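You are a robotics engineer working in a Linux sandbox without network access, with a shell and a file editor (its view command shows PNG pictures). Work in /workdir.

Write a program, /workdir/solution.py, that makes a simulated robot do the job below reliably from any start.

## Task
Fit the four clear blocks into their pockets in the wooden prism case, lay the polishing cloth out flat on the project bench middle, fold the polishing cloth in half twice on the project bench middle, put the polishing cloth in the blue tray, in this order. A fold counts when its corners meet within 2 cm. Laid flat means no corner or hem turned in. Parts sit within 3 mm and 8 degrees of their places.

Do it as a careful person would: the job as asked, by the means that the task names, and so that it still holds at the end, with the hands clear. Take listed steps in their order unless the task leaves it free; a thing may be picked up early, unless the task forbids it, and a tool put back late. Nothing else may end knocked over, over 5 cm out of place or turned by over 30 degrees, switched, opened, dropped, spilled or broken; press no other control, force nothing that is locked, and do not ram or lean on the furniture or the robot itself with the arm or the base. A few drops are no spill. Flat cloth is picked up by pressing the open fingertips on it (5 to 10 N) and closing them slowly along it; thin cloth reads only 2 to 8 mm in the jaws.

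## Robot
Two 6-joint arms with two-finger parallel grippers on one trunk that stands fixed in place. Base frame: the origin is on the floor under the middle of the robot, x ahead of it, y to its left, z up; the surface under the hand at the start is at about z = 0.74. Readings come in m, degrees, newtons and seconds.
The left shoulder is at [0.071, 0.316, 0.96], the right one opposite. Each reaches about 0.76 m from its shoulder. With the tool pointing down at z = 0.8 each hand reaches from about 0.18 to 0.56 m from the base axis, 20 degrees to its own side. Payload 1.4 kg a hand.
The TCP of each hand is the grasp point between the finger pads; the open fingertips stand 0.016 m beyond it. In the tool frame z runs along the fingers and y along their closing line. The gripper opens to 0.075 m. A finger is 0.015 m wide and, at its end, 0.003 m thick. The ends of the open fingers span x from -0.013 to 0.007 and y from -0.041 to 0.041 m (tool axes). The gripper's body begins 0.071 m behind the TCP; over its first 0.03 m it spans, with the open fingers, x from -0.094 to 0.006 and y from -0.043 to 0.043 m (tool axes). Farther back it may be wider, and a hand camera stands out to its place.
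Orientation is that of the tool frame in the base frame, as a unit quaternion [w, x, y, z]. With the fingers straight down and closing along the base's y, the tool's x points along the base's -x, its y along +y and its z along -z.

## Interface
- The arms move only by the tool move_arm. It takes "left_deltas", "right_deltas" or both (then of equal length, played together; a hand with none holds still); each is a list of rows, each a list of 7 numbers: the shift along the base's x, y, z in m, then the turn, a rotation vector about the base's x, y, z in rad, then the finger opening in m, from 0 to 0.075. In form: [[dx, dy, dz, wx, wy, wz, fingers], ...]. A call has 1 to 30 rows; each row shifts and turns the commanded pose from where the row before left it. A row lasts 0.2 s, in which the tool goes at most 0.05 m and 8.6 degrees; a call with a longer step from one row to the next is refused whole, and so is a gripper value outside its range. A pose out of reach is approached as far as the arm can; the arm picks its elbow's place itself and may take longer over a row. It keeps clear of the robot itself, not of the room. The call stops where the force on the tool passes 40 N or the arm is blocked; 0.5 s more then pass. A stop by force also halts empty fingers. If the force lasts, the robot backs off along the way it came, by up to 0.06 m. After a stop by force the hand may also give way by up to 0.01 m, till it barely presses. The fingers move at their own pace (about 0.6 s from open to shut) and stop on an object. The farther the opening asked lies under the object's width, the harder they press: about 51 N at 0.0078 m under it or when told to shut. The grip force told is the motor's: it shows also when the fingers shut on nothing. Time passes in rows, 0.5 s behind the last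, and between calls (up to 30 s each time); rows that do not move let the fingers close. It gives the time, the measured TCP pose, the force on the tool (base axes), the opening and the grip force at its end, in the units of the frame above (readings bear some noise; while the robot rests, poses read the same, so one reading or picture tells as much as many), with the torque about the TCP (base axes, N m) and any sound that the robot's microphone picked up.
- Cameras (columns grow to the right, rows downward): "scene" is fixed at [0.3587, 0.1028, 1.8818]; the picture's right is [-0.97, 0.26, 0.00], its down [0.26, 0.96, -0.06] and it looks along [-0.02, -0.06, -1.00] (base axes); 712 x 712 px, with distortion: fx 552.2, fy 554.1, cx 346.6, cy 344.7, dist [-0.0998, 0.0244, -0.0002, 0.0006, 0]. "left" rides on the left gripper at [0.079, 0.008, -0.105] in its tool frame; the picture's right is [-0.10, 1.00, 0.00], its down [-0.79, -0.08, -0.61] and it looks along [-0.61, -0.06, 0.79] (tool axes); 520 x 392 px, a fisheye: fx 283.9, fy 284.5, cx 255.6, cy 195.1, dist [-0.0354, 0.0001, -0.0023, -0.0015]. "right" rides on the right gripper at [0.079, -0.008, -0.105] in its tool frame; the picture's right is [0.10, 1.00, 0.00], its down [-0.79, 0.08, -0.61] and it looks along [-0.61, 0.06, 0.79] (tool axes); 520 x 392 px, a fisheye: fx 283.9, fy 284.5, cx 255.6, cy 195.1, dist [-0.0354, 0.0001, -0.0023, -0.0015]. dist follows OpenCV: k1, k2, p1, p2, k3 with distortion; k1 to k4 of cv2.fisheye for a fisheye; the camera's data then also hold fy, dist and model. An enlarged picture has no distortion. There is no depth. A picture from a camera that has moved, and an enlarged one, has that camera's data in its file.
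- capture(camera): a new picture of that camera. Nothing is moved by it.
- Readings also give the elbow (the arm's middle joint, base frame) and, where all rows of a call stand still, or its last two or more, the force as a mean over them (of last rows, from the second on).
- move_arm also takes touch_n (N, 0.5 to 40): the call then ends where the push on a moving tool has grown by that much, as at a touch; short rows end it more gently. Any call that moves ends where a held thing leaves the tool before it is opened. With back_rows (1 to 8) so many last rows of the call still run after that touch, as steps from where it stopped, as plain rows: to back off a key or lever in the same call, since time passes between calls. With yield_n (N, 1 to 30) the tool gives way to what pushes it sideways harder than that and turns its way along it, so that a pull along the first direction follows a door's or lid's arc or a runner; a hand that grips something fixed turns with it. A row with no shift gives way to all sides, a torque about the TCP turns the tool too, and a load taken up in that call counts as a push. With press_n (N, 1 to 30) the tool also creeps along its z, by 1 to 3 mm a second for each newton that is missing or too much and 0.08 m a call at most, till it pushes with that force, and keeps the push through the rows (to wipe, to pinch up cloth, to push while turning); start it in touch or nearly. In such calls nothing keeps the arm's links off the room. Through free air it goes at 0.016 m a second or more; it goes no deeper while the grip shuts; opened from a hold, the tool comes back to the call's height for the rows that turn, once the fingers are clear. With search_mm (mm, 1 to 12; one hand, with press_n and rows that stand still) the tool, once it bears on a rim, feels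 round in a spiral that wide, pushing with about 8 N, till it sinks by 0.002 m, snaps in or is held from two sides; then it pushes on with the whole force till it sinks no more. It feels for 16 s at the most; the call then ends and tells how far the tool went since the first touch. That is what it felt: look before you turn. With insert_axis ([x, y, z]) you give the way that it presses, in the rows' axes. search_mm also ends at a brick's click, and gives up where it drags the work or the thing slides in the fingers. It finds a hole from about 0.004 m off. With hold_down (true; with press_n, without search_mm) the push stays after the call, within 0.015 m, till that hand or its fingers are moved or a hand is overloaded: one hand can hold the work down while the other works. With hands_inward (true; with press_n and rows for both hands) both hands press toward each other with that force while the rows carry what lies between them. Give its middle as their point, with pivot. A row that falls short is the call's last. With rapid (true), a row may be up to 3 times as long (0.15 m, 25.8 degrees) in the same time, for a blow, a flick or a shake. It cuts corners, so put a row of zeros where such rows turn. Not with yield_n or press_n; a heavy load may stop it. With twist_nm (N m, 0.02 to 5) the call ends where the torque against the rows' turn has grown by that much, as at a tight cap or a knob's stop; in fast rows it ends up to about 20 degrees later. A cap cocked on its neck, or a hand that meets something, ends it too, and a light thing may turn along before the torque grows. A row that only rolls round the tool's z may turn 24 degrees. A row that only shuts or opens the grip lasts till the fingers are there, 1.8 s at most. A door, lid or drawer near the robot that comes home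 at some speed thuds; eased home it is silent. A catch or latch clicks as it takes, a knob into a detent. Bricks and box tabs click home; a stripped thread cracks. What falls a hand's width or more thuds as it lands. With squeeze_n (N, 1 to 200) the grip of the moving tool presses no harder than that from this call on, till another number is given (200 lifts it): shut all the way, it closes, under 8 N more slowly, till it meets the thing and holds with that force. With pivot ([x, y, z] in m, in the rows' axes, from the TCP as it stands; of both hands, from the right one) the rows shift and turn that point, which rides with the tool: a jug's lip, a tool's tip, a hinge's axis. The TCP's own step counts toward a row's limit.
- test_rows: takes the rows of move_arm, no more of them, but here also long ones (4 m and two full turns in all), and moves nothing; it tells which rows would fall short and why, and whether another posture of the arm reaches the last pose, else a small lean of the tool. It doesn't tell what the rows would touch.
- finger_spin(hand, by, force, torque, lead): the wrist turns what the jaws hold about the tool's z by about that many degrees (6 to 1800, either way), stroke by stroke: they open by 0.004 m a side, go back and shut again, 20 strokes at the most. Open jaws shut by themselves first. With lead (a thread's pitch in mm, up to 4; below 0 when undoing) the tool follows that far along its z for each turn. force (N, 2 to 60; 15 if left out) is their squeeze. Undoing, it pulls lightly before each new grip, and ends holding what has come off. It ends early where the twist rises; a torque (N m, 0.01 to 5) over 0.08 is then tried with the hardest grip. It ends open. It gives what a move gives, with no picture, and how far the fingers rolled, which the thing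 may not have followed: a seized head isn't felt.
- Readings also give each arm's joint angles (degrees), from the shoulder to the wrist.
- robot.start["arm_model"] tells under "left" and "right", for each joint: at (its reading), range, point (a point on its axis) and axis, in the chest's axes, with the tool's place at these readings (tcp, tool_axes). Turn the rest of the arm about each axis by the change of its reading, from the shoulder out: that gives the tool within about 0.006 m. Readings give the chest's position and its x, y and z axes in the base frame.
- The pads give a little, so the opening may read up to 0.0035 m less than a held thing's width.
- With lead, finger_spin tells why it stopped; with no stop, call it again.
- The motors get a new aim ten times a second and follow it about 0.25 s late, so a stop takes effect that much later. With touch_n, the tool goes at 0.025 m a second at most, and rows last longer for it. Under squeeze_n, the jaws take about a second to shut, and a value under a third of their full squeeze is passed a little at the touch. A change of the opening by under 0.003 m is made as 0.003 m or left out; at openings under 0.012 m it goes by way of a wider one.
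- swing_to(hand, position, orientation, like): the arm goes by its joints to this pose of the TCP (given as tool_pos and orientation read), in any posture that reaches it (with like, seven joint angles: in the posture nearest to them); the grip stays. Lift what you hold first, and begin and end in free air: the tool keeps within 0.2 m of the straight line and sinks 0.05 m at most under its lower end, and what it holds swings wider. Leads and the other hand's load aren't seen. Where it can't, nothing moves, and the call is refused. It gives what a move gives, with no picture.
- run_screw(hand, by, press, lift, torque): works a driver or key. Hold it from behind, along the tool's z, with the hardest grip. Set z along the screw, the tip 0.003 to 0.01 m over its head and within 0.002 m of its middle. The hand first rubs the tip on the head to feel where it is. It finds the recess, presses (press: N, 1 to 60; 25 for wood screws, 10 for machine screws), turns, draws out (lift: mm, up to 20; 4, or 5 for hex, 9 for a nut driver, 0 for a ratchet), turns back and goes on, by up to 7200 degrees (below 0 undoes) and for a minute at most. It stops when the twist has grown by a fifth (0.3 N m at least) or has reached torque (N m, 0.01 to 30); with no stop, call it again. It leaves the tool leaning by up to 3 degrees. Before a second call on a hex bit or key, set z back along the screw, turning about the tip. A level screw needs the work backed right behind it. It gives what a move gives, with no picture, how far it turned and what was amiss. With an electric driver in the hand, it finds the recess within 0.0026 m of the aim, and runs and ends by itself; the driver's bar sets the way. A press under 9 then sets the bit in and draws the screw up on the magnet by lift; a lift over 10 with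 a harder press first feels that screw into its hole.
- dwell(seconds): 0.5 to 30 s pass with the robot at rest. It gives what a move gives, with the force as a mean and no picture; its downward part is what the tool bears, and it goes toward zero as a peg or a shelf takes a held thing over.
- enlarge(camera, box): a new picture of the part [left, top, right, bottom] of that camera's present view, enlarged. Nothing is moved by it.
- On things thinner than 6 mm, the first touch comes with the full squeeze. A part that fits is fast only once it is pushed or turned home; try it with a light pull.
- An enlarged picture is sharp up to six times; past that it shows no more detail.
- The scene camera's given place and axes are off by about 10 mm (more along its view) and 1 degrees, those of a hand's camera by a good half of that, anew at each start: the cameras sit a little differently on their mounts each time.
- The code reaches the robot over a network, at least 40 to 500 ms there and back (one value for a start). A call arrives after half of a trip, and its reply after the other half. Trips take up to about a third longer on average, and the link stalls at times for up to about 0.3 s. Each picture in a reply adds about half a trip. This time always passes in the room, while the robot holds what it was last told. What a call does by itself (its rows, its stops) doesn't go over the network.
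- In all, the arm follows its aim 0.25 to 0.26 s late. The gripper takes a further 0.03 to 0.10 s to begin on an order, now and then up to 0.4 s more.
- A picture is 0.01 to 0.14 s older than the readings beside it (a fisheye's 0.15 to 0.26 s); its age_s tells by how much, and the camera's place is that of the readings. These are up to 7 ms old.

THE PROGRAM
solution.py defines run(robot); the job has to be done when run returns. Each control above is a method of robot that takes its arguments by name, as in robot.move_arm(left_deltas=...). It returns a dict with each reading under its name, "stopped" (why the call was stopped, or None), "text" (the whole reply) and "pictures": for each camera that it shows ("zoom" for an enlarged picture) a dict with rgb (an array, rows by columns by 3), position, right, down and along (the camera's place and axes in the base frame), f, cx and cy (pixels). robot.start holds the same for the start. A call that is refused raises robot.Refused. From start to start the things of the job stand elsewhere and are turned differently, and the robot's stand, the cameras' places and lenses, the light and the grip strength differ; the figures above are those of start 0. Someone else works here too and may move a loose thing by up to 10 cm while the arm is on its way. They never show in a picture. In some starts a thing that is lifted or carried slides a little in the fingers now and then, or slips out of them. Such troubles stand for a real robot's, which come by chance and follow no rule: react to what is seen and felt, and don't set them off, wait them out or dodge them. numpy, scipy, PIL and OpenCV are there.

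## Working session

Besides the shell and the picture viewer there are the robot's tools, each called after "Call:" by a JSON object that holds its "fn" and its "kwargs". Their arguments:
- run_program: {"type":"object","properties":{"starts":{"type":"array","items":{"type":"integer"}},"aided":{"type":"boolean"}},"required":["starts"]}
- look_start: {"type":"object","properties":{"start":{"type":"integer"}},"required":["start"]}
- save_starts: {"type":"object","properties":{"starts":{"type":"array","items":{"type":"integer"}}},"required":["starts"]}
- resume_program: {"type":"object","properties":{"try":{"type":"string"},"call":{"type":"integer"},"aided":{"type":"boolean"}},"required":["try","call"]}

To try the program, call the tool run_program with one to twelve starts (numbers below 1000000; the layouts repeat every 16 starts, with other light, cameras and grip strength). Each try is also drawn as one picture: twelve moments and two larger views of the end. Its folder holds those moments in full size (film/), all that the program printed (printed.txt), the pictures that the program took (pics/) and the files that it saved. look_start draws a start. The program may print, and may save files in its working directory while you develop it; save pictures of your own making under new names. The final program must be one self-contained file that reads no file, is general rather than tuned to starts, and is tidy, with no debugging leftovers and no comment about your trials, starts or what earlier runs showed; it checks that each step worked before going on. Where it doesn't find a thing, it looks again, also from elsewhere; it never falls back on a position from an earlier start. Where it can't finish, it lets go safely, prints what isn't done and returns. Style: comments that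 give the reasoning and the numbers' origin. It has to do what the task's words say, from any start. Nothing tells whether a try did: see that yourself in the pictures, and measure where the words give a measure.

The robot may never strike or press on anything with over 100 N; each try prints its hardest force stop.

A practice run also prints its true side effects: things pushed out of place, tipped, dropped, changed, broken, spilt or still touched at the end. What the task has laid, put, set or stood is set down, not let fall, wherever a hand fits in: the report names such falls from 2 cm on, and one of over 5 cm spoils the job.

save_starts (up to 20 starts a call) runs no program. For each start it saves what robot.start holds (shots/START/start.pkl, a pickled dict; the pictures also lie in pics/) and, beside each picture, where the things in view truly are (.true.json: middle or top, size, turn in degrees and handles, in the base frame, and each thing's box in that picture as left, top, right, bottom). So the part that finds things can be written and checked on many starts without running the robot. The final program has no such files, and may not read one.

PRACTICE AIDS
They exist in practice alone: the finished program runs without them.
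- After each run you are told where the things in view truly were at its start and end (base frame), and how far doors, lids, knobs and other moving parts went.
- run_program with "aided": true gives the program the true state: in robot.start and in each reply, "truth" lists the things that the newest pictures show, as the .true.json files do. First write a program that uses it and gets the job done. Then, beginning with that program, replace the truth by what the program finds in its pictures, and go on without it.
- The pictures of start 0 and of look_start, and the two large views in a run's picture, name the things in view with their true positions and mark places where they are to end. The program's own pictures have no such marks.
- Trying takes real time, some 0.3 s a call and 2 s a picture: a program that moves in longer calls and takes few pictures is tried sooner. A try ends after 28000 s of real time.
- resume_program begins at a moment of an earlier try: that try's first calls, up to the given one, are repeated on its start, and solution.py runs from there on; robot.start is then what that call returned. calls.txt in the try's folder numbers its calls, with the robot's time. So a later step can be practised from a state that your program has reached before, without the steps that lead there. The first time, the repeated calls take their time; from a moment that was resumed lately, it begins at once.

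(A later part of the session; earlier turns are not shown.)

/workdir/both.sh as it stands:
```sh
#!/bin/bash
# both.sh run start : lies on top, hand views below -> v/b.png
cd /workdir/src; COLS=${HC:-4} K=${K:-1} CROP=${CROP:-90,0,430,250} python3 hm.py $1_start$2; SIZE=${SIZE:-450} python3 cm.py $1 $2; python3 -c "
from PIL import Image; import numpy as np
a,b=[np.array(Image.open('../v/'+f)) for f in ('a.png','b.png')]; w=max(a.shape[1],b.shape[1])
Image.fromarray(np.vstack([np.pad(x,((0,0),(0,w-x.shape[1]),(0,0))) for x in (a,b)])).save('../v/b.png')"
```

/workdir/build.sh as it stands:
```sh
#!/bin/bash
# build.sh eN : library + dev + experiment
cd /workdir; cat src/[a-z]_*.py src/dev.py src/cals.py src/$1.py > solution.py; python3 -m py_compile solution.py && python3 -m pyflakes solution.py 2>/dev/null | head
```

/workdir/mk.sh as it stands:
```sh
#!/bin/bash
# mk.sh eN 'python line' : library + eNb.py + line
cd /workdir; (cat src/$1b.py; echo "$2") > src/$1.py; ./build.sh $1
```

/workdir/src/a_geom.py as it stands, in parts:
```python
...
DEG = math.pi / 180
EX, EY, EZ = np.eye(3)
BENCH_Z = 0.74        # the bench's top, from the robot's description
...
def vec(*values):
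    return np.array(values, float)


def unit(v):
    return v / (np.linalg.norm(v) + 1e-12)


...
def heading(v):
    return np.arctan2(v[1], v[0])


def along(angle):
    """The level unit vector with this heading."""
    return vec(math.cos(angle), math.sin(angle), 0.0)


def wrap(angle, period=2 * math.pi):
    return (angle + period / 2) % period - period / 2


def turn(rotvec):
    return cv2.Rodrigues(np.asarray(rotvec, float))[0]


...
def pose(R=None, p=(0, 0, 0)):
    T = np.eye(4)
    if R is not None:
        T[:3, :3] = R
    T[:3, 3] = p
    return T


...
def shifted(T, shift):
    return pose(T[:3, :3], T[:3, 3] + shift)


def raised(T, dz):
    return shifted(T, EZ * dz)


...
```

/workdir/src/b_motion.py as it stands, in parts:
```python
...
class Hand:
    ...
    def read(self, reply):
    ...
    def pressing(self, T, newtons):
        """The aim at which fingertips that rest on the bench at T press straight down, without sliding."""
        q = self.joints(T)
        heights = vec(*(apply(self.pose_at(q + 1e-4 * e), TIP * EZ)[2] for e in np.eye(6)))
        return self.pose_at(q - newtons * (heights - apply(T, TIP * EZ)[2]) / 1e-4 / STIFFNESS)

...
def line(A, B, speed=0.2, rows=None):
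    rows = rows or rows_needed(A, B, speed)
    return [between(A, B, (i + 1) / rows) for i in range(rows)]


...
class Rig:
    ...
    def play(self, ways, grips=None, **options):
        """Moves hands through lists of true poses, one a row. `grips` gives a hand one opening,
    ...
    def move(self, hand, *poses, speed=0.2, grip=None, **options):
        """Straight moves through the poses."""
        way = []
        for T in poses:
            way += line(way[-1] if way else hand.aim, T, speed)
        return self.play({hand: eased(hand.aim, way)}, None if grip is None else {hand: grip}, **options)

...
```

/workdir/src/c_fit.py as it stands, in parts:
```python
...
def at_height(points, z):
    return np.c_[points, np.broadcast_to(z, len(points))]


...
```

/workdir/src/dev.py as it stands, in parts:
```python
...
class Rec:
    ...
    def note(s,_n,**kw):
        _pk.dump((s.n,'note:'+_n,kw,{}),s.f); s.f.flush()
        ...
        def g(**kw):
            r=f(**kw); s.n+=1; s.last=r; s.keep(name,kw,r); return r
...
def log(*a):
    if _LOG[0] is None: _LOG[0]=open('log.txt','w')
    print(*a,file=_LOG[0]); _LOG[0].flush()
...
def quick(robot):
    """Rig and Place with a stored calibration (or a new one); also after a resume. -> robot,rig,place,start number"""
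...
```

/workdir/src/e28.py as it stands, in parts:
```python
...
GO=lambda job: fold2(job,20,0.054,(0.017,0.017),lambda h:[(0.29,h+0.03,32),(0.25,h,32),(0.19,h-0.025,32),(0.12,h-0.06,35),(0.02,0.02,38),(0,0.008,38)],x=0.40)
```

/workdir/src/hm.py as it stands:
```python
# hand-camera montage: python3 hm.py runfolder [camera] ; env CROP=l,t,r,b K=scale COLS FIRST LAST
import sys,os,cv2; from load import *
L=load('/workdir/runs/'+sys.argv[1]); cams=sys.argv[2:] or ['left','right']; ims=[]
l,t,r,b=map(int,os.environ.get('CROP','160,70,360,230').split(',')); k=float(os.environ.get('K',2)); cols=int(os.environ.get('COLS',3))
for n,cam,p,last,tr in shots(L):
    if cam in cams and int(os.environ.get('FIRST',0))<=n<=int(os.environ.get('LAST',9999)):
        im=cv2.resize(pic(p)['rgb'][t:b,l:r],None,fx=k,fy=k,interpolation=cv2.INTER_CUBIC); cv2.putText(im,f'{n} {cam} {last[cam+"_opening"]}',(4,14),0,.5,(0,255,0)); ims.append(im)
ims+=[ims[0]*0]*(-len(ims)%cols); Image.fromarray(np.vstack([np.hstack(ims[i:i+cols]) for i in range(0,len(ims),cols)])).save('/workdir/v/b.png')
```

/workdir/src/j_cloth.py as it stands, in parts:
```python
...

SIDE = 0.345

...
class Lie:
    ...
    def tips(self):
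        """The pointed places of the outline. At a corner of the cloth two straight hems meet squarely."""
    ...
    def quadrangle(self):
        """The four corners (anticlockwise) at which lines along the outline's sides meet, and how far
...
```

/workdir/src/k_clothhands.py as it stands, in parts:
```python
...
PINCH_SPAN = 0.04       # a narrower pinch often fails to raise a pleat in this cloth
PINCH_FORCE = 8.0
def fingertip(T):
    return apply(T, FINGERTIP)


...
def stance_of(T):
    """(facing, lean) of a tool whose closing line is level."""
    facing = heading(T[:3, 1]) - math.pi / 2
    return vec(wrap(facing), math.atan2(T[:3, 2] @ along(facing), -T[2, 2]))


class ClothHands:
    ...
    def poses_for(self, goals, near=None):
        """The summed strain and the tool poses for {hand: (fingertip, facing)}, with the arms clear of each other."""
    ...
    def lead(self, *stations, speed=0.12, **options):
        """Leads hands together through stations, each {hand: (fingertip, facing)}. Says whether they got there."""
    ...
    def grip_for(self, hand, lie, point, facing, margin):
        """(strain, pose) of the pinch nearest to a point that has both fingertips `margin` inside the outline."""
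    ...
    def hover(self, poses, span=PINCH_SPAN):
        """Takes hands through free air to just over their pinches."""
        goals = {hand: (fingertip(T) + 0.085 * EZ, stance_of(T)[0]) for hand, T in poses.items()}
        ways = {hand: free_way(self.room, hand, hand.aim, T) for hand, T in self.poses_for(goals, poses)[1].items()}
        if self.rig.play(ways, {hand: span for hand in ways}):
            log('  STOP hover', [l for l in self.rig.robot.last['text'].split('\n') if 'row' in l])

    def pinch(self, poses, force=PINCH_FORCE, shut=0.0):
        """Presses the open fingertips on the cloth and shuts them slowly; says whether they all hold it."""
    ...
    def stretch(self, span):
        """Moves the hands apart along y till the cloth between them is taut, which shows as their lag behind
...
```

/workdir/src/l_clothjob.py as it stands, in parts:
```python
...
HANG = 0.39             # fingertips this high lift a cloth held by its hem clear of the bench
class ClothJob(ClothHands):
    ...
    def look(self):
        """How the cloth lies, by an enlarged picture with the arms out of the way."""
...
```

View /workdir/v/a.png

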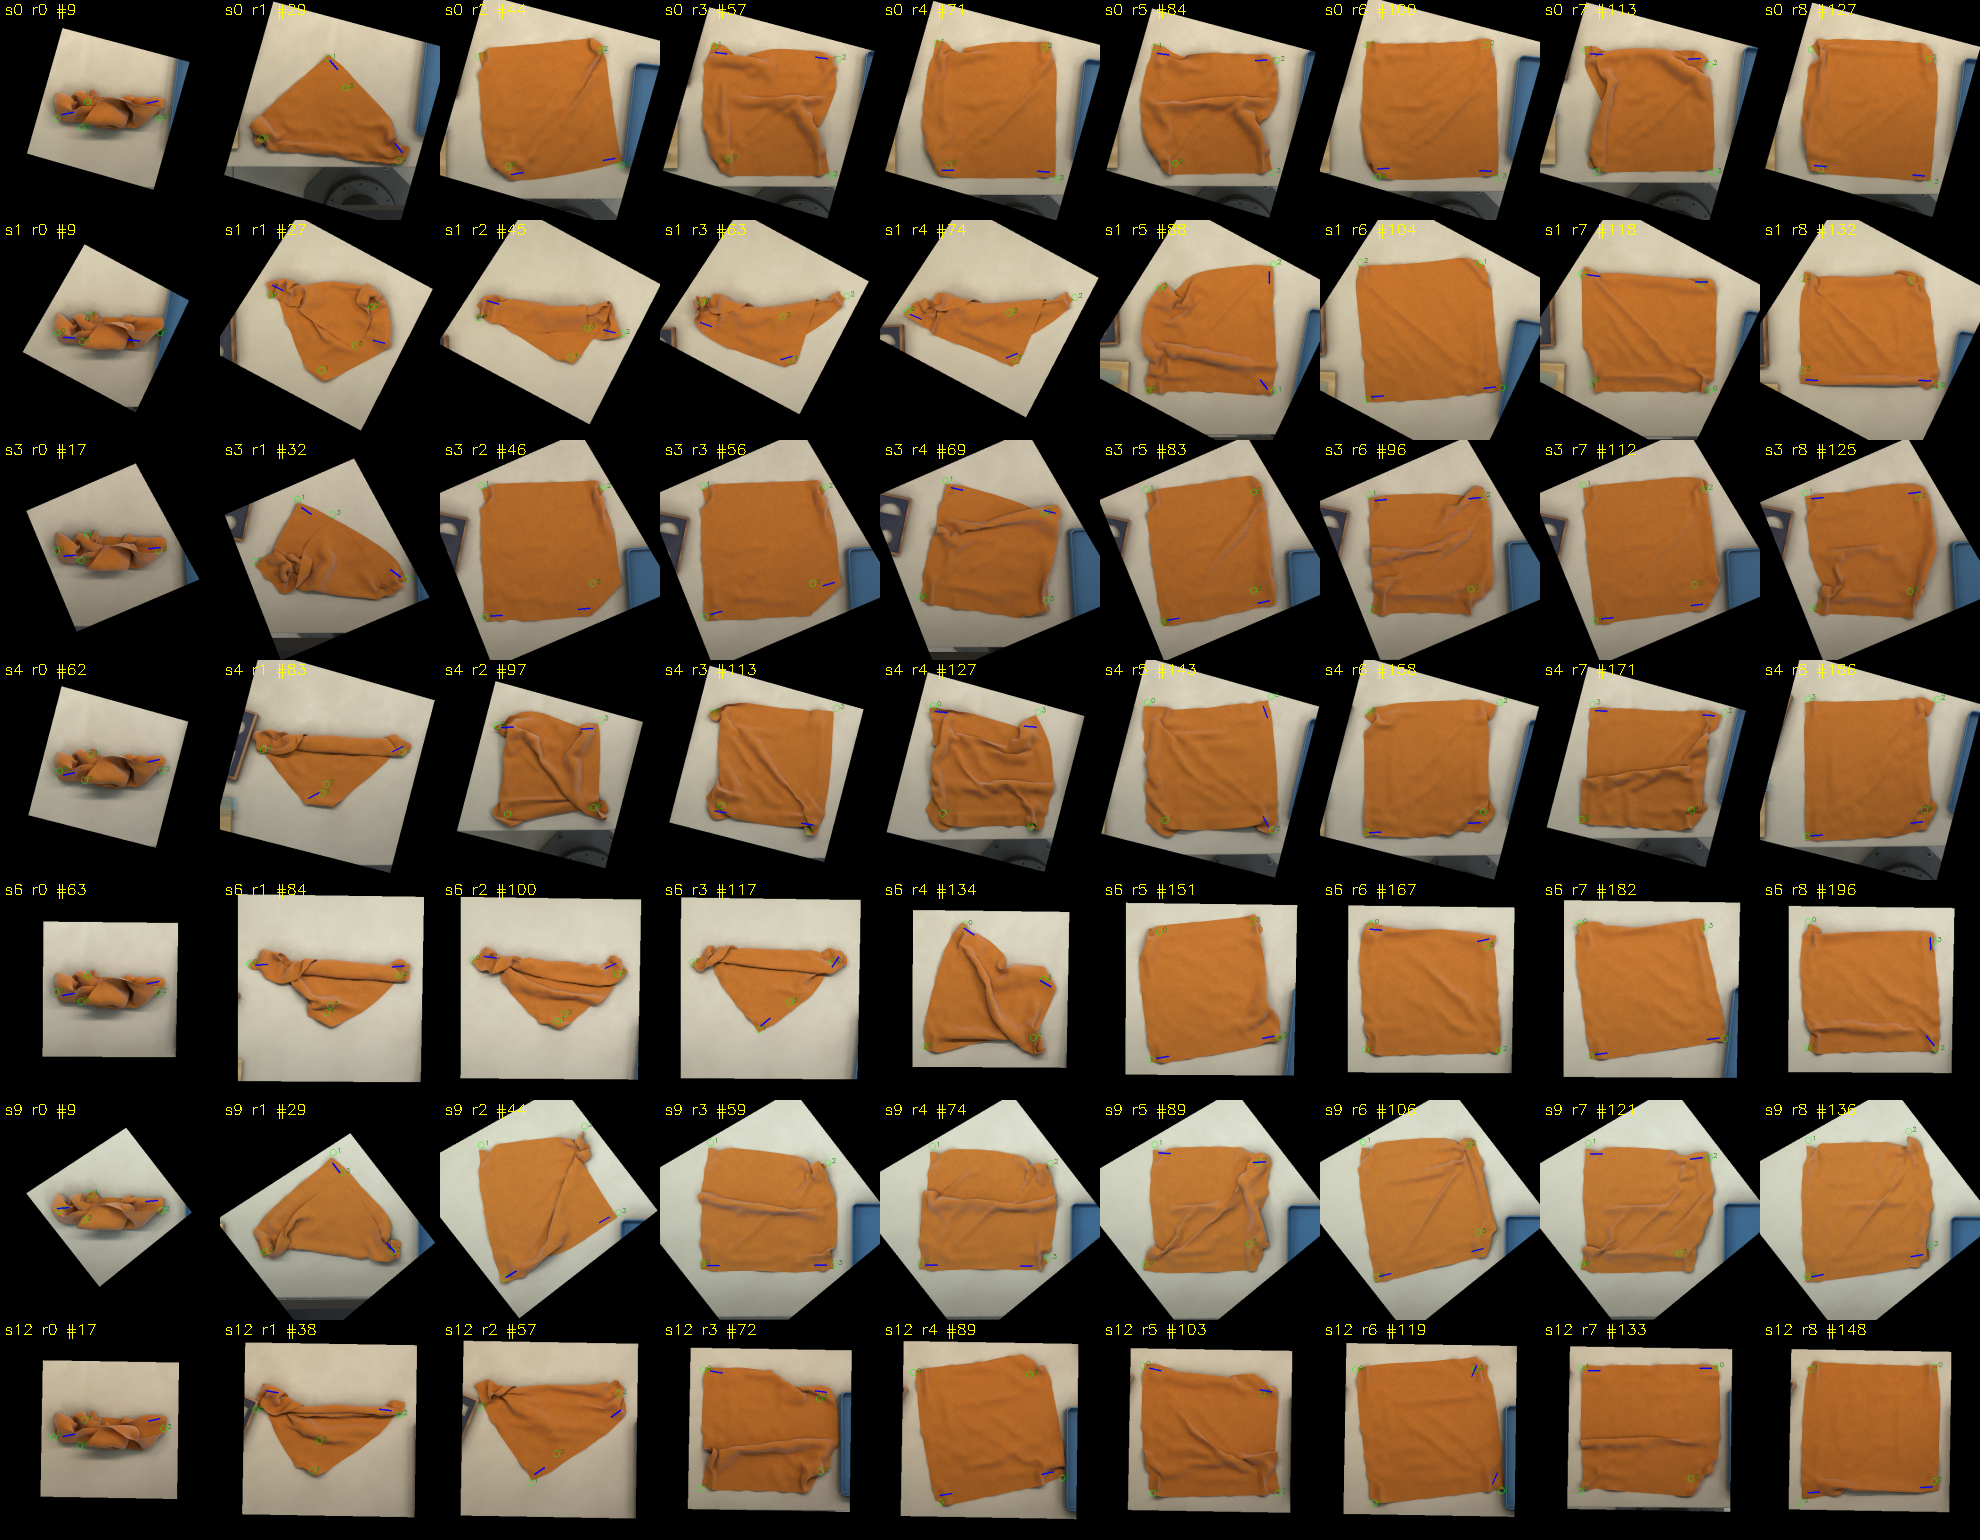

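```bash
cd /workdir; python3 - <<'EOF'
import re
p='src/j_cloth.py'; s=open(p).read(); s=s.replace("SIDE = 0.345","SIDE = 0.35"); open(p,'w').write(s)
p='src/k_clothhands.py'; s=open(p).read()
s+='''
    def undo_pinch(self, outward):
        """Sets pinched cloth down and opens the jaws while they press on it, which pulls the pleat flat.
        Each hand gives way in its direction `outward`, so that its inner finger stays where it is."""
        ways, jaws = {}, np.r_[0, 0, 0, np.linspace(0.014, PINCH_SPAN + 0.004, 5), [PINCH_SPAN + 0.004] * 5]
        for hand, direction in outward.items():
            T = raised(hand.aim, BENCH_Z - fingertip(hand.aim)[2])
            across = T[:3, 1] * (T[:3, 1] @ direction)
            steps = [shifted(T, across * opening / 2) for opening in jaws[2:9]]
            ways[hand] = [T, hand.pressing(T, 4)] + [hand.pressing(step, PINCH_FORCE) for step in steps]
            ways[hand] += [steps[-1]] + line(steps[-1], raised(steps[-1], 0.06), rows=3)
        self.rig.play(ways, {hand: jaws for hand in ways})
'''
open(p,'w').write(s)
EOF
cat > src/e29b.py <<'EOF'
def tr(rig,tag,hand=None):
    rig.look(hand or rig.left); C=np.array(rig.robot.truth['polishing cloth']['own_corners'])
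    log('   ',rig.robot.n,tag,[h.opening for h in rig.hands],((C-vec(0,0,BENCH_Z))*1e3).round().astype(int).tolist(),'hands',[((fingertip(h.at)-vec(0,0,BENCH_Z))*1e3).round().tolist() for h in rig.hands])
def away(job,wipe):
    rig=job.rig; job.lane=0.115; job.tag='before'; lie=job.look(); hands=(job.right,job.left)
    poses={h:job.grip_for(h,lie,lie.rim[np.argmax(lie.rim@vec(1,h.sign))],0.0,0.008)[1] for h in hands}
    rig.robot.note('pair',G=list(poses.values())); tips={h:fingertip(T) for h,T in poses.items()}
    job.hover(poses); job.pinch(poses)
    twist={h:stance_of(T)[0] for h,T in poses.items()}
    def station(x,z,span): return {h:(vec(x,job.lane+h.sign*span/2,BENCH_Z+z),twist[h]) for h in hands}
    span=np.linalg.norm(tips[job.left]-tips[job.right])-0.04
    job.lead(station(0.5,0.12,span),station(0.3,HANG,span),speed=0.16); span=job.stretch(span); log('span',span); tr(rig,'hang')
    wipe(job,station,span)
    last=job.near+SIDE-0.012
    job.lead(station(0.215,0.375,span),station(0.215,0.345,span)); tr(rig,'first')
    job.lead(station(0.32,0.3,span)); tr(rig,'touch')
    job.lead(station(last-0.02,0.02,span),station(last,0.006,span)); tr(rig,'down')
    job.undo_pinch({h:EY*h.sign for h in hands}); tr(rig,'released')
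    job.tag='after'; job.look()
def wipe1(job,station,span):
    job.lead(station(0.23,0.36,span),station(0.23,0.335,span)); tr(job.rig,'w0')
    job.lead(station(0.36,0.305,span)); tr(job.rig,'w1')
    job.lead(station(0.49,0.275,span)); tr(job.rig,'w2')
    job.lead(station(0.49,0.38,span),station(0.3,0.39,span)); tr(job.rig,'w3')
def run(robot):
    robot,rig,place,s=quick(robot); job=ClothJob(place)
    try: GO(job)
    except Exception:
        import traceback; log(traceback.format_exc())
    log('end',robot.n,_tm.time()-robot.t0)
EOF
./mk.sh e29 'GO=lambda job: away(job,wipe1)'; sed -n 40,48p runs/035_start0/calls.txt | cut -c1-150
```

```text
40 114.5 s move_arm
41 118.7 s move_arm
42 122.8 s move_arm
43 122.9 s capture
44 123.3 s enlarge
45 129.3 s move_arm
46 131.2 s move_arm
47 134.9 s move_arm
48 136.2 s move_arm
```

Call:
{"fn": "resume_program", "kwargs": {"try": "035_start0", "call": 44, "aided": true}}

```text
start 0: the program ran to its end; ended at 206 s after 39 calls; force stops 0; side effects: none; picture: runs/039_start0/film.png
truly, at the start (base frame, m): wooden prism case middle [0.608, 0.378, 0.75], turned 172.0 degrees; triangular prism middle [0.346, 0.395, 0.765], turned -70.0 degrees; half-round block middle [0.266, 0.523, 0.754], turned -86.0 degrees; oblong block middle [0.436, 0.367, 0.765], turned -126.0 degrees; round block middle [0.458, 0.475, 0.759], turned -96.0 degrees; polishing cloth middle [0.446, 0.063, 0.764], its own corners [[0.435, 0.18, 0.741], [0.477, 0.101, 0.741], [0.435, -0.082, 0.741], [0.411, 0.116, 0.776]], 17% lying open; cloth tray top [0.451, -0.242, 0.744], turned -96.0 degrees; prism board middle [0.369, 0.438, 0.746], turned -90.0 degrees; blue tray middle [0.451, -0.242, 0.752], turned -96.0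 degrees
truly, at the end (base frame, m): wooden prism case middle [0.608, 0.378, 0.75], turned 172.0 degrees; triangular prism middle [0.346, 0.395, 0.765], turned -70.0 degrees; half-round block middle [0.266, 0.523, 0.754], turned -86.0 degrees; oblong block middle [0.436, 0.367, 0.765], turned -126.0 degrees; round block middle [0.458, 0.475, 0.759], turned -96.0 degrees; polishing cloth middle [0.483, 0.095, 0.742], its own corners [[0.359, 0.237, 0.741], [0.635, 0.279, 0.744], [0.638, -0.037, 0.741], [0.332, -0.084, 0.745]], 92% lying open; project bench middle top [0.49, 0.108, 0.74], turned -90.0 degrees; cloth tray top [0.451, -0.242, 0.744], turned -96.0 degrees; prism board middle [0.369, 0.438, 0.746], turned -90.0 degrees
```

```bash
cd /workdir; cat runs/039*/log.txt; CROP=0,0,520,392 K=0.7 HC=5 SIZE=450 ./both.sh 039 0
```

```text
4 == before share 0.89 quad [337. 329. 322. 344.] flaw 39 open 0.87 top 0.763 mid [0.486 0.081] d01,23,12,03,02,13 [290. 296. 308. 288. 377. 455.] 
   8 right shut [ 1.2  1.7  2.7 -0.1 -0.7 -0.4] F [ 0.66  0.42 10.29] 0.0067 5.4 [16. 39.]
   8 left shut [-5.5 -0.4 -0.8 -0.1  0.8  0.3] F [-1.96  0.12 10.41] 0.0019 49.0 [ 0. 22.]
   up [0.0018, 0.0019]
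span 0.25691070435462576
    15 hang [0.0019, 0.0018] [[271, 251, 97], [296, 260, 390], [306, -14, 376], [276, -69, 115]] hands [[297.0, 249.0, 392.0], [301.0, -15.0, 394.0]]
    17 w0 [0.0019, 0.0018] [[206, 250, 42], [231, 253, 335], [235, -12, 312], [205, -75, 59]] hands [[234.0, 240.0, 336.0], [234.0, -14.0, 333.0]]
    19 w1 [0.0019, 0.0018] [[340, 249, 13], [354, 255, 297], [364, -16, 280], [338, -73, 30]] hands [[359.0, 241.0, 302.0], [361.0, -15.0, 302.0]]
    21 w2 [0.0019, 0.0018] [[395, 252, 1], [487, 256, 269], [495, -13, 253], [459, -62, 3]] hands [[492.0, 242.0, 274.0], [491.0, -13.0, 275.0]]
    23 w3 [0.0019, 0.0018] [[284, 251, 96], [295, 256, 390], [309, -12, 372], [287, -71, 112]] hands [[298.0, 243.0, 392.0], [302.0, -13.0, 391.0]]
    25 first [0.0019, 0.0018] [[187, 248, 49], [217, 253, 346], [218, -3, 319], [187, -72, 66]] hands [[219.0, 241.0, 346.0], [218.0, -12.0, 340.0]]
    27 touch [0.0019, 0.0018] [[297, 250, 7], [311, 255, 289], [325, -13, 275], [298, -73, 25]] hands [[317.0, 243.0, 295.0], [320.0, -12.0, 297.0]]
    29 down [0.0019, 0.0018] [[357, 236, 1], [622, 256, 1], [627, -1, 0], [329, -82, 5]] hands [[631.0, 243.0, 8.0], [630.0, -13.0, 7.0]]
    31 released [0.0441, 0.0437] [[359, 237, 1], [635, 279, 4], [638, -37, 1], [332, -84, 5]] hands [[629.0, 265.0, 61.0], [636.0, -36.0, 58.0]]
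35 == after share 0.94 quad [345. 340. 339. 337.] flaw 31 open 0.92 top 0.76 mid [0.491 0.099] d01,23,12,03,02,13 [279. 310. 316. 322. 391. 473.] 
end 35 177.71803164482117
```

View /workdir/v/b.png

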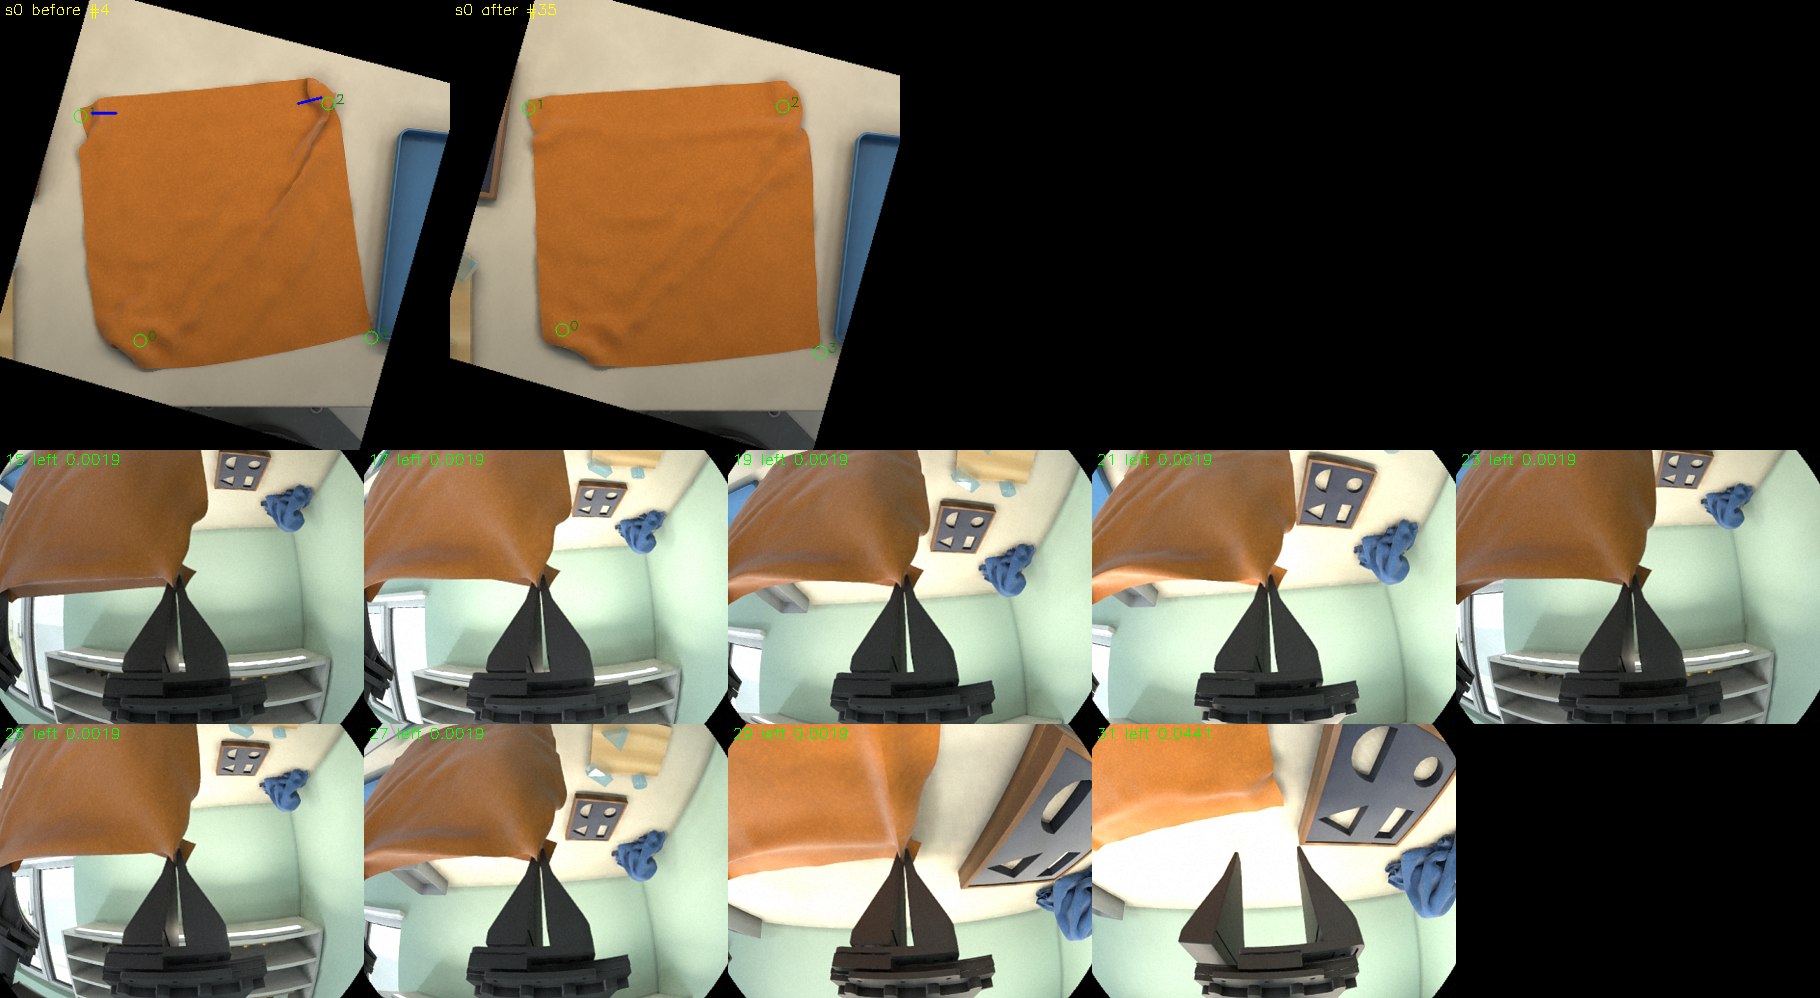

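```bash
cd /workdir
cat > src/e30b.py <<'EOF'
def tr(rig,tag,hand=None):
    rig.look(hand or rig.left); C=np.array(rig.robot.truth['polishing cloth']['own_corners'])
    log('   ',rig.robot.n,tag,[h.opening for h in rig.hands],((C-vec(0,0,BENCH_Z))*1e3).round().astype(int).tolist(),'hands',[((fingertip(h.at)-vec(0,0,BENCH_Z))*1e3).round().tolist()+(stance_of(h.at)/DEG).round().tolist() for h in rig.hands])
def relay(job,lie,facing,way):
    rig=job.rig; job.lane=0.115; hands=(job.right,job.left)
    grips={h:job.grip_for(h,lie,lie.rim[np.argmax(lie.rim@(along(facing)*way+along(facing+math.pi/2)*h.sign)[:2])],facing,0.008) for h in hands}
    log('strains',[g[0] for g in grips.values()]); poses={h:g[1] for h,g in grips.items()}
    rig.robot.note('pair',G=list(poses.values())); tips={h:fingertip(T) for h,T in poses.items()}
    job.hover(poses); job.pinch(poses)
    twist={h:wrap(stance_of(T)[0]-facing) for h,T in poses.items()}
    def station(x,z,span): return {h:(vec(x,job.lane+h.sign*span/2,BENCH_Z+z),twist[h]) for h in hands}
    span=np.linalg.norm(tips[job.left]-tips[job.right])-0.04; middle=(tips[job.left]+tips[job.right])/2
    first,last=(0.215,0.625) if way>0 else (0.67,0.28)
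    job.lead({h:(middle+0.1*EZ-0.04*way*along(facing)+along(facing+math.pi/2)*h.sign*span/2,facing+twist[h]) for h in hands},station(first+0.1*way,0.36,span),speed=0.16); span=job.stretch(span); log('span',span); tr(rig,'hang')
    job.lead(station(first,0.335,span),station(first,0.305,span)); tr(rig,'first')
    job.lead(station(first+0.155*way,0.265,span)); tr(rig,'touch')
    job.lead(station(last-0.02*way,0.02,span),station(last,0.006,span)); tr(rig,'down')
    job.undo_pinch({h:EY*h.sign for h in hands})
    job.tag='after'; return job.look()
def run(robot):
    robot,rig,place,s=quick(robot); job=ClothJob(place); job.tag='before'
    try: GO(job)
    except Exception:
        import traceback; log(traceback.format_exc())
    log('end',robot.n,_tm.time()-robot.t0)
EOF
./mk.sh e30 'GO=lambda job: relay(job,relay(job,relay(job,job.look(),0.0,1),0.0,-1),-math.pi/2,1)'
```

```text
(no output)
```

Call:
{"fn": "resume_program", "kwargs": {"try": "035_start0", "call": 44, "aided": true}}

```text
start 0: the program ran to its end; ended at 290 s after 70 calls; force stops 0; side effects: none; picture: runs/040_start0/film.png
truly, at the start (base frame, m): wooden prism case middle [0.608, 0.378, 0.75], turned 172.0 degrees; triangular prism middle [0.346, 0.395, 0.765], turned -70.0 degrees; half-round block middle [0.266, 0.523, 0.754], turned -86.0 degrees; oblong block middle [0.436, 0.367, 0.765], turned -126.0 degrees; round block middle [0.458, 0.475, 0.759], turned -96.0 degrees; polishing cloth middle [0.446, 0.063, 0.764], its own corners [[0.435, 0.18, 0.741], [0.477, 0.101, 0.741], [0.435, -0.082, 0.741], [0.411, 0.116, 0.776]], 17% lying open; cloth tray top [0.451, -0.242, 0.744], turned -96.0 degrees; prism board middle [0.369, 0.438, 0.746], turned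 -90.0 degrees; blue tray middle [0.451, -0.242, 0.752], turned -96.0 degrees
truly, at the end (base frame, m): wooden prism case middle [0.608, 0.378, 0.75], turned 172.0 degrees; triangular prism middle [0.346, 0.395, 0.765], turned -70.0 degrees; half-round block middle [0.266, 0.523, 0.754], turned -86.0 degrees; oblong block middle [0.436, 0.367, 0.765], turned -126.0 degrees; round block middle [0.458, 0.475, 0.759], turned -96.0 degrees; polishing cloth middle [0.455, 0.109, 0.741], its own corners [[0.281, -0.062, 0.748], [0.286, 0.284, 0.745], [0.625, 0.282, 0.744], [0.63, -0.065, 0.743]], 97% lying open; project bench middle top [0.49, 0.108, 0.74], turned -90.0 degrees; cloth tray top [0.451, -0.242, 0.744], turned -96.0 degrees; prism board middle [0.369, 0.438, 0.746], turned -90.0 degrees
```

```bash
cd /workdir; cat runs/040*/log.txt; cd src; SIZE=450 python3 cm.py 040 0
```

```text
4 == before share 0.89 quad [338. 329. 322. 344.] flaw 39 open 0.87 top 0.763 mid [0.486 0.081] d01,23,12,03,02,13 [290. 296. 308. 288. 377. 455.] 
strains [np.float64(0.9657187696015676), np.float64(0.10081724696839421)]
   8 right shut [ 0.   4.6  2.9  1.1 -0.3  0.1] F [ 0.41  0.26 10.06] 0.0018 41.9 [16. 39.]
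   8 left shut [-4.9 -3.6 -0.7 -0.6  0.6  0. ] F [-0.77 -0.45 10.74] 0.002 50.7 [-2. 22.]
   up [0.0018, 0.002]
span 0.24406001821600537
    14 hang [0.002, 0.0018] [[308, 258, 77], [310, 256, 362], [339, -8, 345], [306, -18, 37]] hands [[313.0, 240.0, 362.0, -3.0, 36.0], [316.0, -9.0, 363.0, 18.0, 38.0]]
    16 first [0.002, 0.0018] [[217, 259, 20], [213, 253, 303], [230, 0, 279], [202, -20, -20]] hands [[215.0, 237.0, 303.0, -8.0, 33.0], [217.0, -7.0, 303.0, 32.0, 24.0]]
    18 touch [0.002, 0.0018] [[288, 263, 0], [364, 251, 257], [387, -6, 238], [233, -22, -31]] hands [[369.0, 236.0, 262.0, -2.0, 15.0], [370.0, -7.0, 264.0, 15.0, 22.0]]
    20 down [0.002, 0.0018] [[351, 230, 1], [620, 251, 1], [651, -24, 1], [305, -53, 4]] hands [[626.0, 236.0, 7.0, -4.0, 22.0], [624.0, -6.0, 10.0, 16.0, 37.0]]
25 == after share 0.96 quad [351. 352. 340. 335.] flaw 39 open 0.94 top 0.765 mid [0.499 0.091] d01,23,12,03,02,13 [280. 346. 346. 302. 422. 474.] 
strains [np.float64(1.5806137627780456e-33), np.float64(1.5806137627780456e-33)]
   28 right shut [-3.7  0.6  0.5  0.4  0.5 -0.4] F [-0.1   0.45 10.25] 0.0018 48.8 [ 0. 10.]
   28 left shut [-6.5 -0.8 -1.  -0.2  1.4  0.5] F [-0.3  -0.51 10.88] 0.0078 17.5 [ 0. 10.]
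   up [0.0018, 0.0026]
span 0.2638372855254443
    34 hang [0.0026, 0.0018] [[572, 245, 363], [579, 302, 105], [568, -36, 66], [565, -26, 341]] hands [[569.0, 250.0, 359.0, -1.0, 46.0], [568.0, -19.0, 358.0, 6.0, 57.0]]
    36 first [0.0026, 0.0018] [[671, 241, 312], [674, 298, 55], [679, -38, 16], [668, -24, 289]] hands [[670.0, 247.0, 308.0, -0.0, 55.0], [668.0, -17.0, 307.0, 2.0, 68.0]]
    38 touch [0.0026, 0.0018] [[517, 241, 265], [540, 288, 1], [615, -37, 1], [503, -26, 247]] hands [[514.0, 245.0, 265.0, -0.0, 25.0], [514.0, -16.0, 262.0, 0.0, 38.0]]
    40 down [0.0026, 0.0018] [[279, 240, 1], [560, 295, 6], [576, -54, 3], [265, -30, 5]] hands [[280.0, 243.0, 5.0, 0.0, -1.0], [282.0, -16.0, 8.0, -0.0, -6.0]]
44 == after share 0.94 quad [345. 337. 352. 327.] flaw 12 open 0.93 top 0.754 mid [0.406 0.112] d01,23,12,03,02,13 [328. 328. 348. 340. 474. 475.] 
strains [np.float64(0.5597648488514296), np.float64(0.6544513590475056)]
   48 right shut [ 1.9 -1.8  0.8 -0.6 -0.9 -0.8] F [ 0.41 -0.94 10.41] 0.0016 46.8 [-73.  -9.]
   48 left shut [-2.4  0.2  0.1  0.5  0.6  0.4] F [-1.79  1.49 10.51] 0.0018 51.1 [-81.  39.]
   up [0.0016, 0.0018]
span 0.25384712319723945
    55 hang [0.0018, 0.0016] [[304, -18, 30], [291, 295, 57], [316, 255, 356], [326, -12, 350]] hands [[315.0, 245.0, 362.0, 3.0, 37.0], [314.0, -14.0, 366.0, 22.0, 36.0]]
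    57 first [0.0018, 0.0016] [[200, -21, -29], [192, 293, -1], [216, 251, 298], [226, -12, 284]] hands [[214.0, 241.0, 303.0, -1.0, 36.0], [217.0, -12.0, 303.0, 32.0, 24.0]]
    59 touch [0.0018, 0.0016] [[251, -38, -52], [238, 299, -15], [364, 250, 254], [377, -16, 243]] hands [[367.0, 239.0, 264.0, 9.0, 16.0], [368.0, -13.0, 264.0, 20.0, 20.0]]
    61 down [0.0018, 0.0016] [[279, -61, 8], [286, 286, 5], [623, 254, 1], [623, -40, 10]] hands [[626.0, 237.0, 6.0, 8.0, 24.0], [627.0, -10.0, 16.0, 17.0, 38.0]]
66 == after share 1.00 quad [355. 350. 342. 350.] flaw 7 open 0.97 top 0.751 mid [0.456 0.11 ] d01,23,12,03,02,13 [346. 347. 339. 349. 487. 490.] 
end 66 361.86836552619934
```

View /workdir/v/a.png

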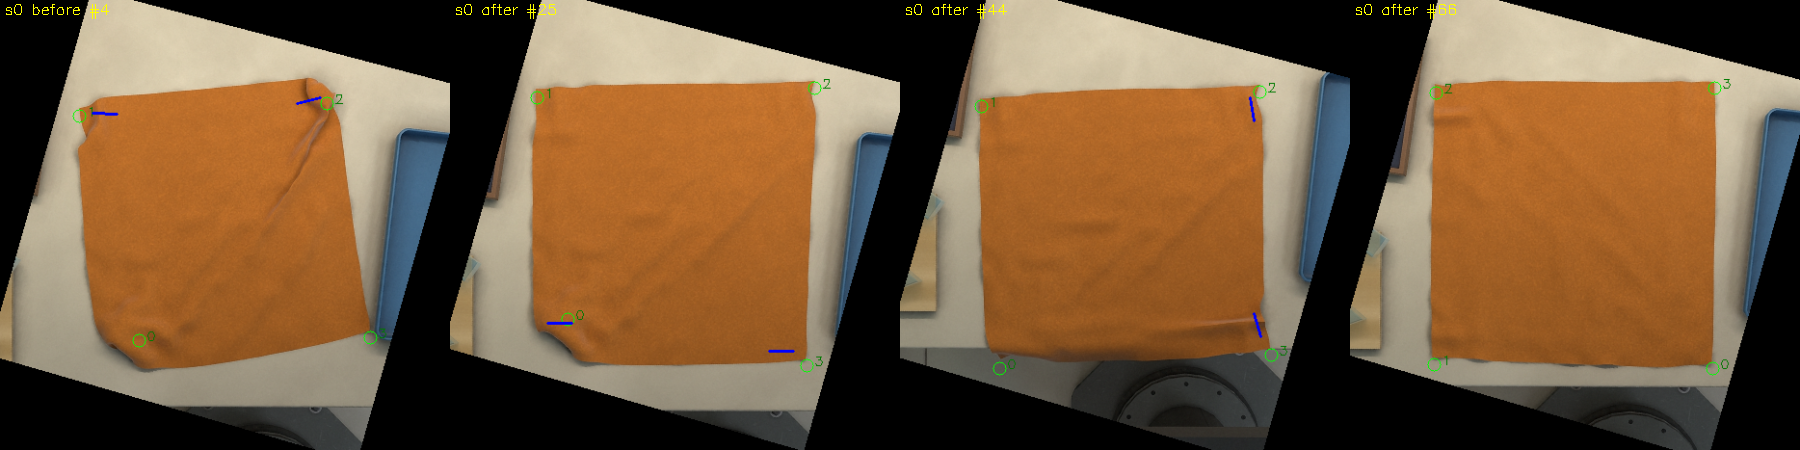

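```bash
cd /workdir
cat > src/e31b.py <<'EOF'
def tr(rig,tag,hand,o,out):
    rig.look(hand); C=np.array(rig.robot.truth['polishing cloth']['own_corners']); R=np.array([out,np.cross(EZ,out),EZ]); c=C[np.linalg.norm(C-o,axis=1).argmin()]
    log('   ',rig.robot.n,tag,hand.opening,'corner',(R@(c+vec(.009,.002,0)-o)*1e3).round(),'hand',(R@(fingertip(hand.at)-o)*1e3).round(),(stance_of(hand.at)/DEG).round())
def uncurl(job,lie,i,inset,lift,back,tilt):
    rig=job.rig; q,_=lie.quadrangle(); q=at_height(q,BENCH_Z); c=q[np.argmax(q[:,:2]@i)]; out=unit(c-q.mean(0))
    rim=at_height(lie.rim,BENCH_Z); edge=rim[np.linalg.norm(rim-c,axis=1).argmin()]; tip=c+out*((edge-c)@out-inset)
    job.facing_play=8*DEG
    hand,facing=min(itertools.product(rig.hands,heading(out)+vec(0,math.pi)),key=lambda o:job.poses_for({o[0]:(tip,o[1])})[0])
    T=job.poses_for({hand:(tip,facing)})[1][hand]; rig.robot.note('pair',G=[T]); log(hand.side,facing/DEG,'gap',(c-edge)@out)
    job.hover({hand:T}); tr(rig,'hover',hand,tip,out); job.pinch({hand:T}); tr(rig,'up',hand,tip,out)
    def at(s,z,a): return pose(turn(np.cross(out,EZ)*a*DEG),tip+out*s+EZ*z)@pose(None,-tip)@T
    rig.move(hand,at(-0.01,lift,tilt),speed=0.1); tr(rig,'lift',hand,tip,out)
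    rig.move(hand,at(-back,0.008,tilt/2),speed=0.08); tr(rig,'back',hand,tip,out)
    rig.move(hand,at(0,0.006,0),speed=0.08); tr(rig,'out',hand,tip,out)
    job.undo_pinch({hand:out*0}); tr(rig,'released',hand,tip,out)
def run(robot):
    robot,rig,place,s=quick(robot); job=ClothJob(place); job.tag='before'
    try:
        lie=job.look(); GO(job,lie); job.tag='after'; job.look()
    except Exception:
        import traceback; log(traceback.format_exc())
    log('end',robot.n,_tm.time()-robot.t0)
EOF
./mk.sh e31 'GO=lambda job,lie: [uncurl(job,lie,vec(-1,1),0.025,0.055,0.06,15),uncurl(job,lie,vec(1,-1),0.025,0.055,0.06,0)]'
```

```text
(no output)
```

Call:
{"fn": "resume_program", "kwargs": {"try": "035_start0", "call": 44, "aided": true}}

```text
start 0: the program ran to its end; ended at 184 s after 40 calls; force stops 0; side effects: none; picture: runs/041_start0/film.png
truly, at the start (base frame, m): wooden prism case middle [0.608, 0.378, 0.75], turned 172.0 degrees; triangular prism middle [0.346, 0.395, 0.765], turned -70.0 degrees; half-round block middle [0.266, 0.523, 0.754], turned -86.0 degrees; oblong block middle [0.436, 0.367, 0.765], turned -126.0 degrees; round block middle [0.458, 0.475, 0.759], turned -96.0 degrees; polishing cloth middle [0.446, 0.063, 0.764], its own corners [[0.435, 0.18, 0.741], [0.477, 0.101, 0.741], [0.435, -0.082, 0.741], [0.411, 0.116, 0.776]], 17% lying open; cloth tray top [0.451, -0.242, 0.744], turned -96.0 degrees; prism board middle [0.369, 0.438, 0.746], turned -90.0 degrees; blue tray middle [0.451, -0.242, 0.752], turned -96.0 degrees
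truly, at the end (base frame, m): wooden prism case middle [0.608, 0.378, 0.75], turned 172.0 degrees; triangular prism middle [0.346, 0.395, 0.765], turned -70.0 degrees; half-round block middle [0.266, 0.523, 0.754], turned -86.0 degrees; oblong block middle [0.436, 0.367, 0.765], turned -126.0 degrees; round block middle [0.458, 0.475, 0.759], turned -96.0 degrees; polishing cloth middle [0.49, 0.081, 0.743], its own corners [[0.302, 0.232, 0.752], [0.64, 0.249, 0.741], [0.647, -0.072, 0.742], [0.354, -0.096, 0.745]], 87% lying open; project bench middle top [0.49, 0.108, 0.74], turned -90.0 degrees; cloth tray top [0.451, -0.242, 0.744], turned -96.0 degrees; prism board middle [0.369, 0.438, 0.746], turned -90.0 degrees
```

```bash
cd /workdir; cat runs/041*/log.txt; CROP=130,40,390,260 K=1.2 HC=6 SIZE=450 ./both.sh 041 0
```

```text
4 == before share 0.89 quad [338. 329. 322. 344.] flaw 39 open 0.87 top 0.763 mid [0.486 0.081] d01,23,12,03,02,13 [290. 296. 308. 288. 377. 455.] 
left 322.40650317419903 gap 0.037946708304416606
    6 hover 0.0399 corner [-7.  4.  1.] hand [ 2.  1. 82.] [-38.  10.]
   8 left shut [-4.9  1.2 -2.8  0.5  0.9  0.2] F [ 0.37 -0.25 10.25] 0.0017 50.7 [-38.  10.]
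   up [0.0018]
    10 up 0.0018 corner [35. -2. 48.] hand [ 1. -2. 12.] [-38.  10.]
    12 lift 0.0018 corner [12. -2. 93.] hand [-10.  -0.  53.] [-38.  -5.]
    14 back 0.0018 corner [-32.  -3.  45.] hand [-61.   1.   8.] [-37.   2.]
    16 out 0.0018 corner [33. -1. 42.] hand [-0.  2.  7.] [-38.  10.]
    18 released 0.0444 corner [65. -1. 12.] hand [ 0.  2. 60.] [-38.  10.]
left -37.52160842238115 gap 0.013465362283510836
    20 hover 0.0404 corner [ 13. -13.   1.] hand [-0. -1. 90.] [-37.  46.]
   22 left shut [-1.  -0.7  0.4 -0.1  0.4  0.4] F [-1.5   0.89  9.53] 0.0017 51.5 [-38.  44.]
   up [0.0017]
    24 up 0.0017 corner [ 36. -16.   1.] hand [ 3. -1. 10.] [-38.  44.]
    26 lift 0.0017 corner [ 26. -17.  40.] hand [-11.  -0.  51.] [-38.  44.]
    28 back 0.0017 corner [-24. -14.   1.] hand [-61.  -1.   6.] [-38.  44.]
    30 out 0.0017 corner [ 50. -18.  22.] hand [ 5.  1. 15.] [-37.  45.]
    32 released 0.0436 corner [ 43. -27.   2.] hand [-8. -2. 43.] [-38.  41.]
36 == after share 0.89 quad [340. 311. 322. 351.] flaw 16 open 0.87 top 0.763 mid [0.486 0.078] d01,23,12,03,02,13 [339. 294. 321. 332. 460. 448.] 
end 36 142.03818559646606
```

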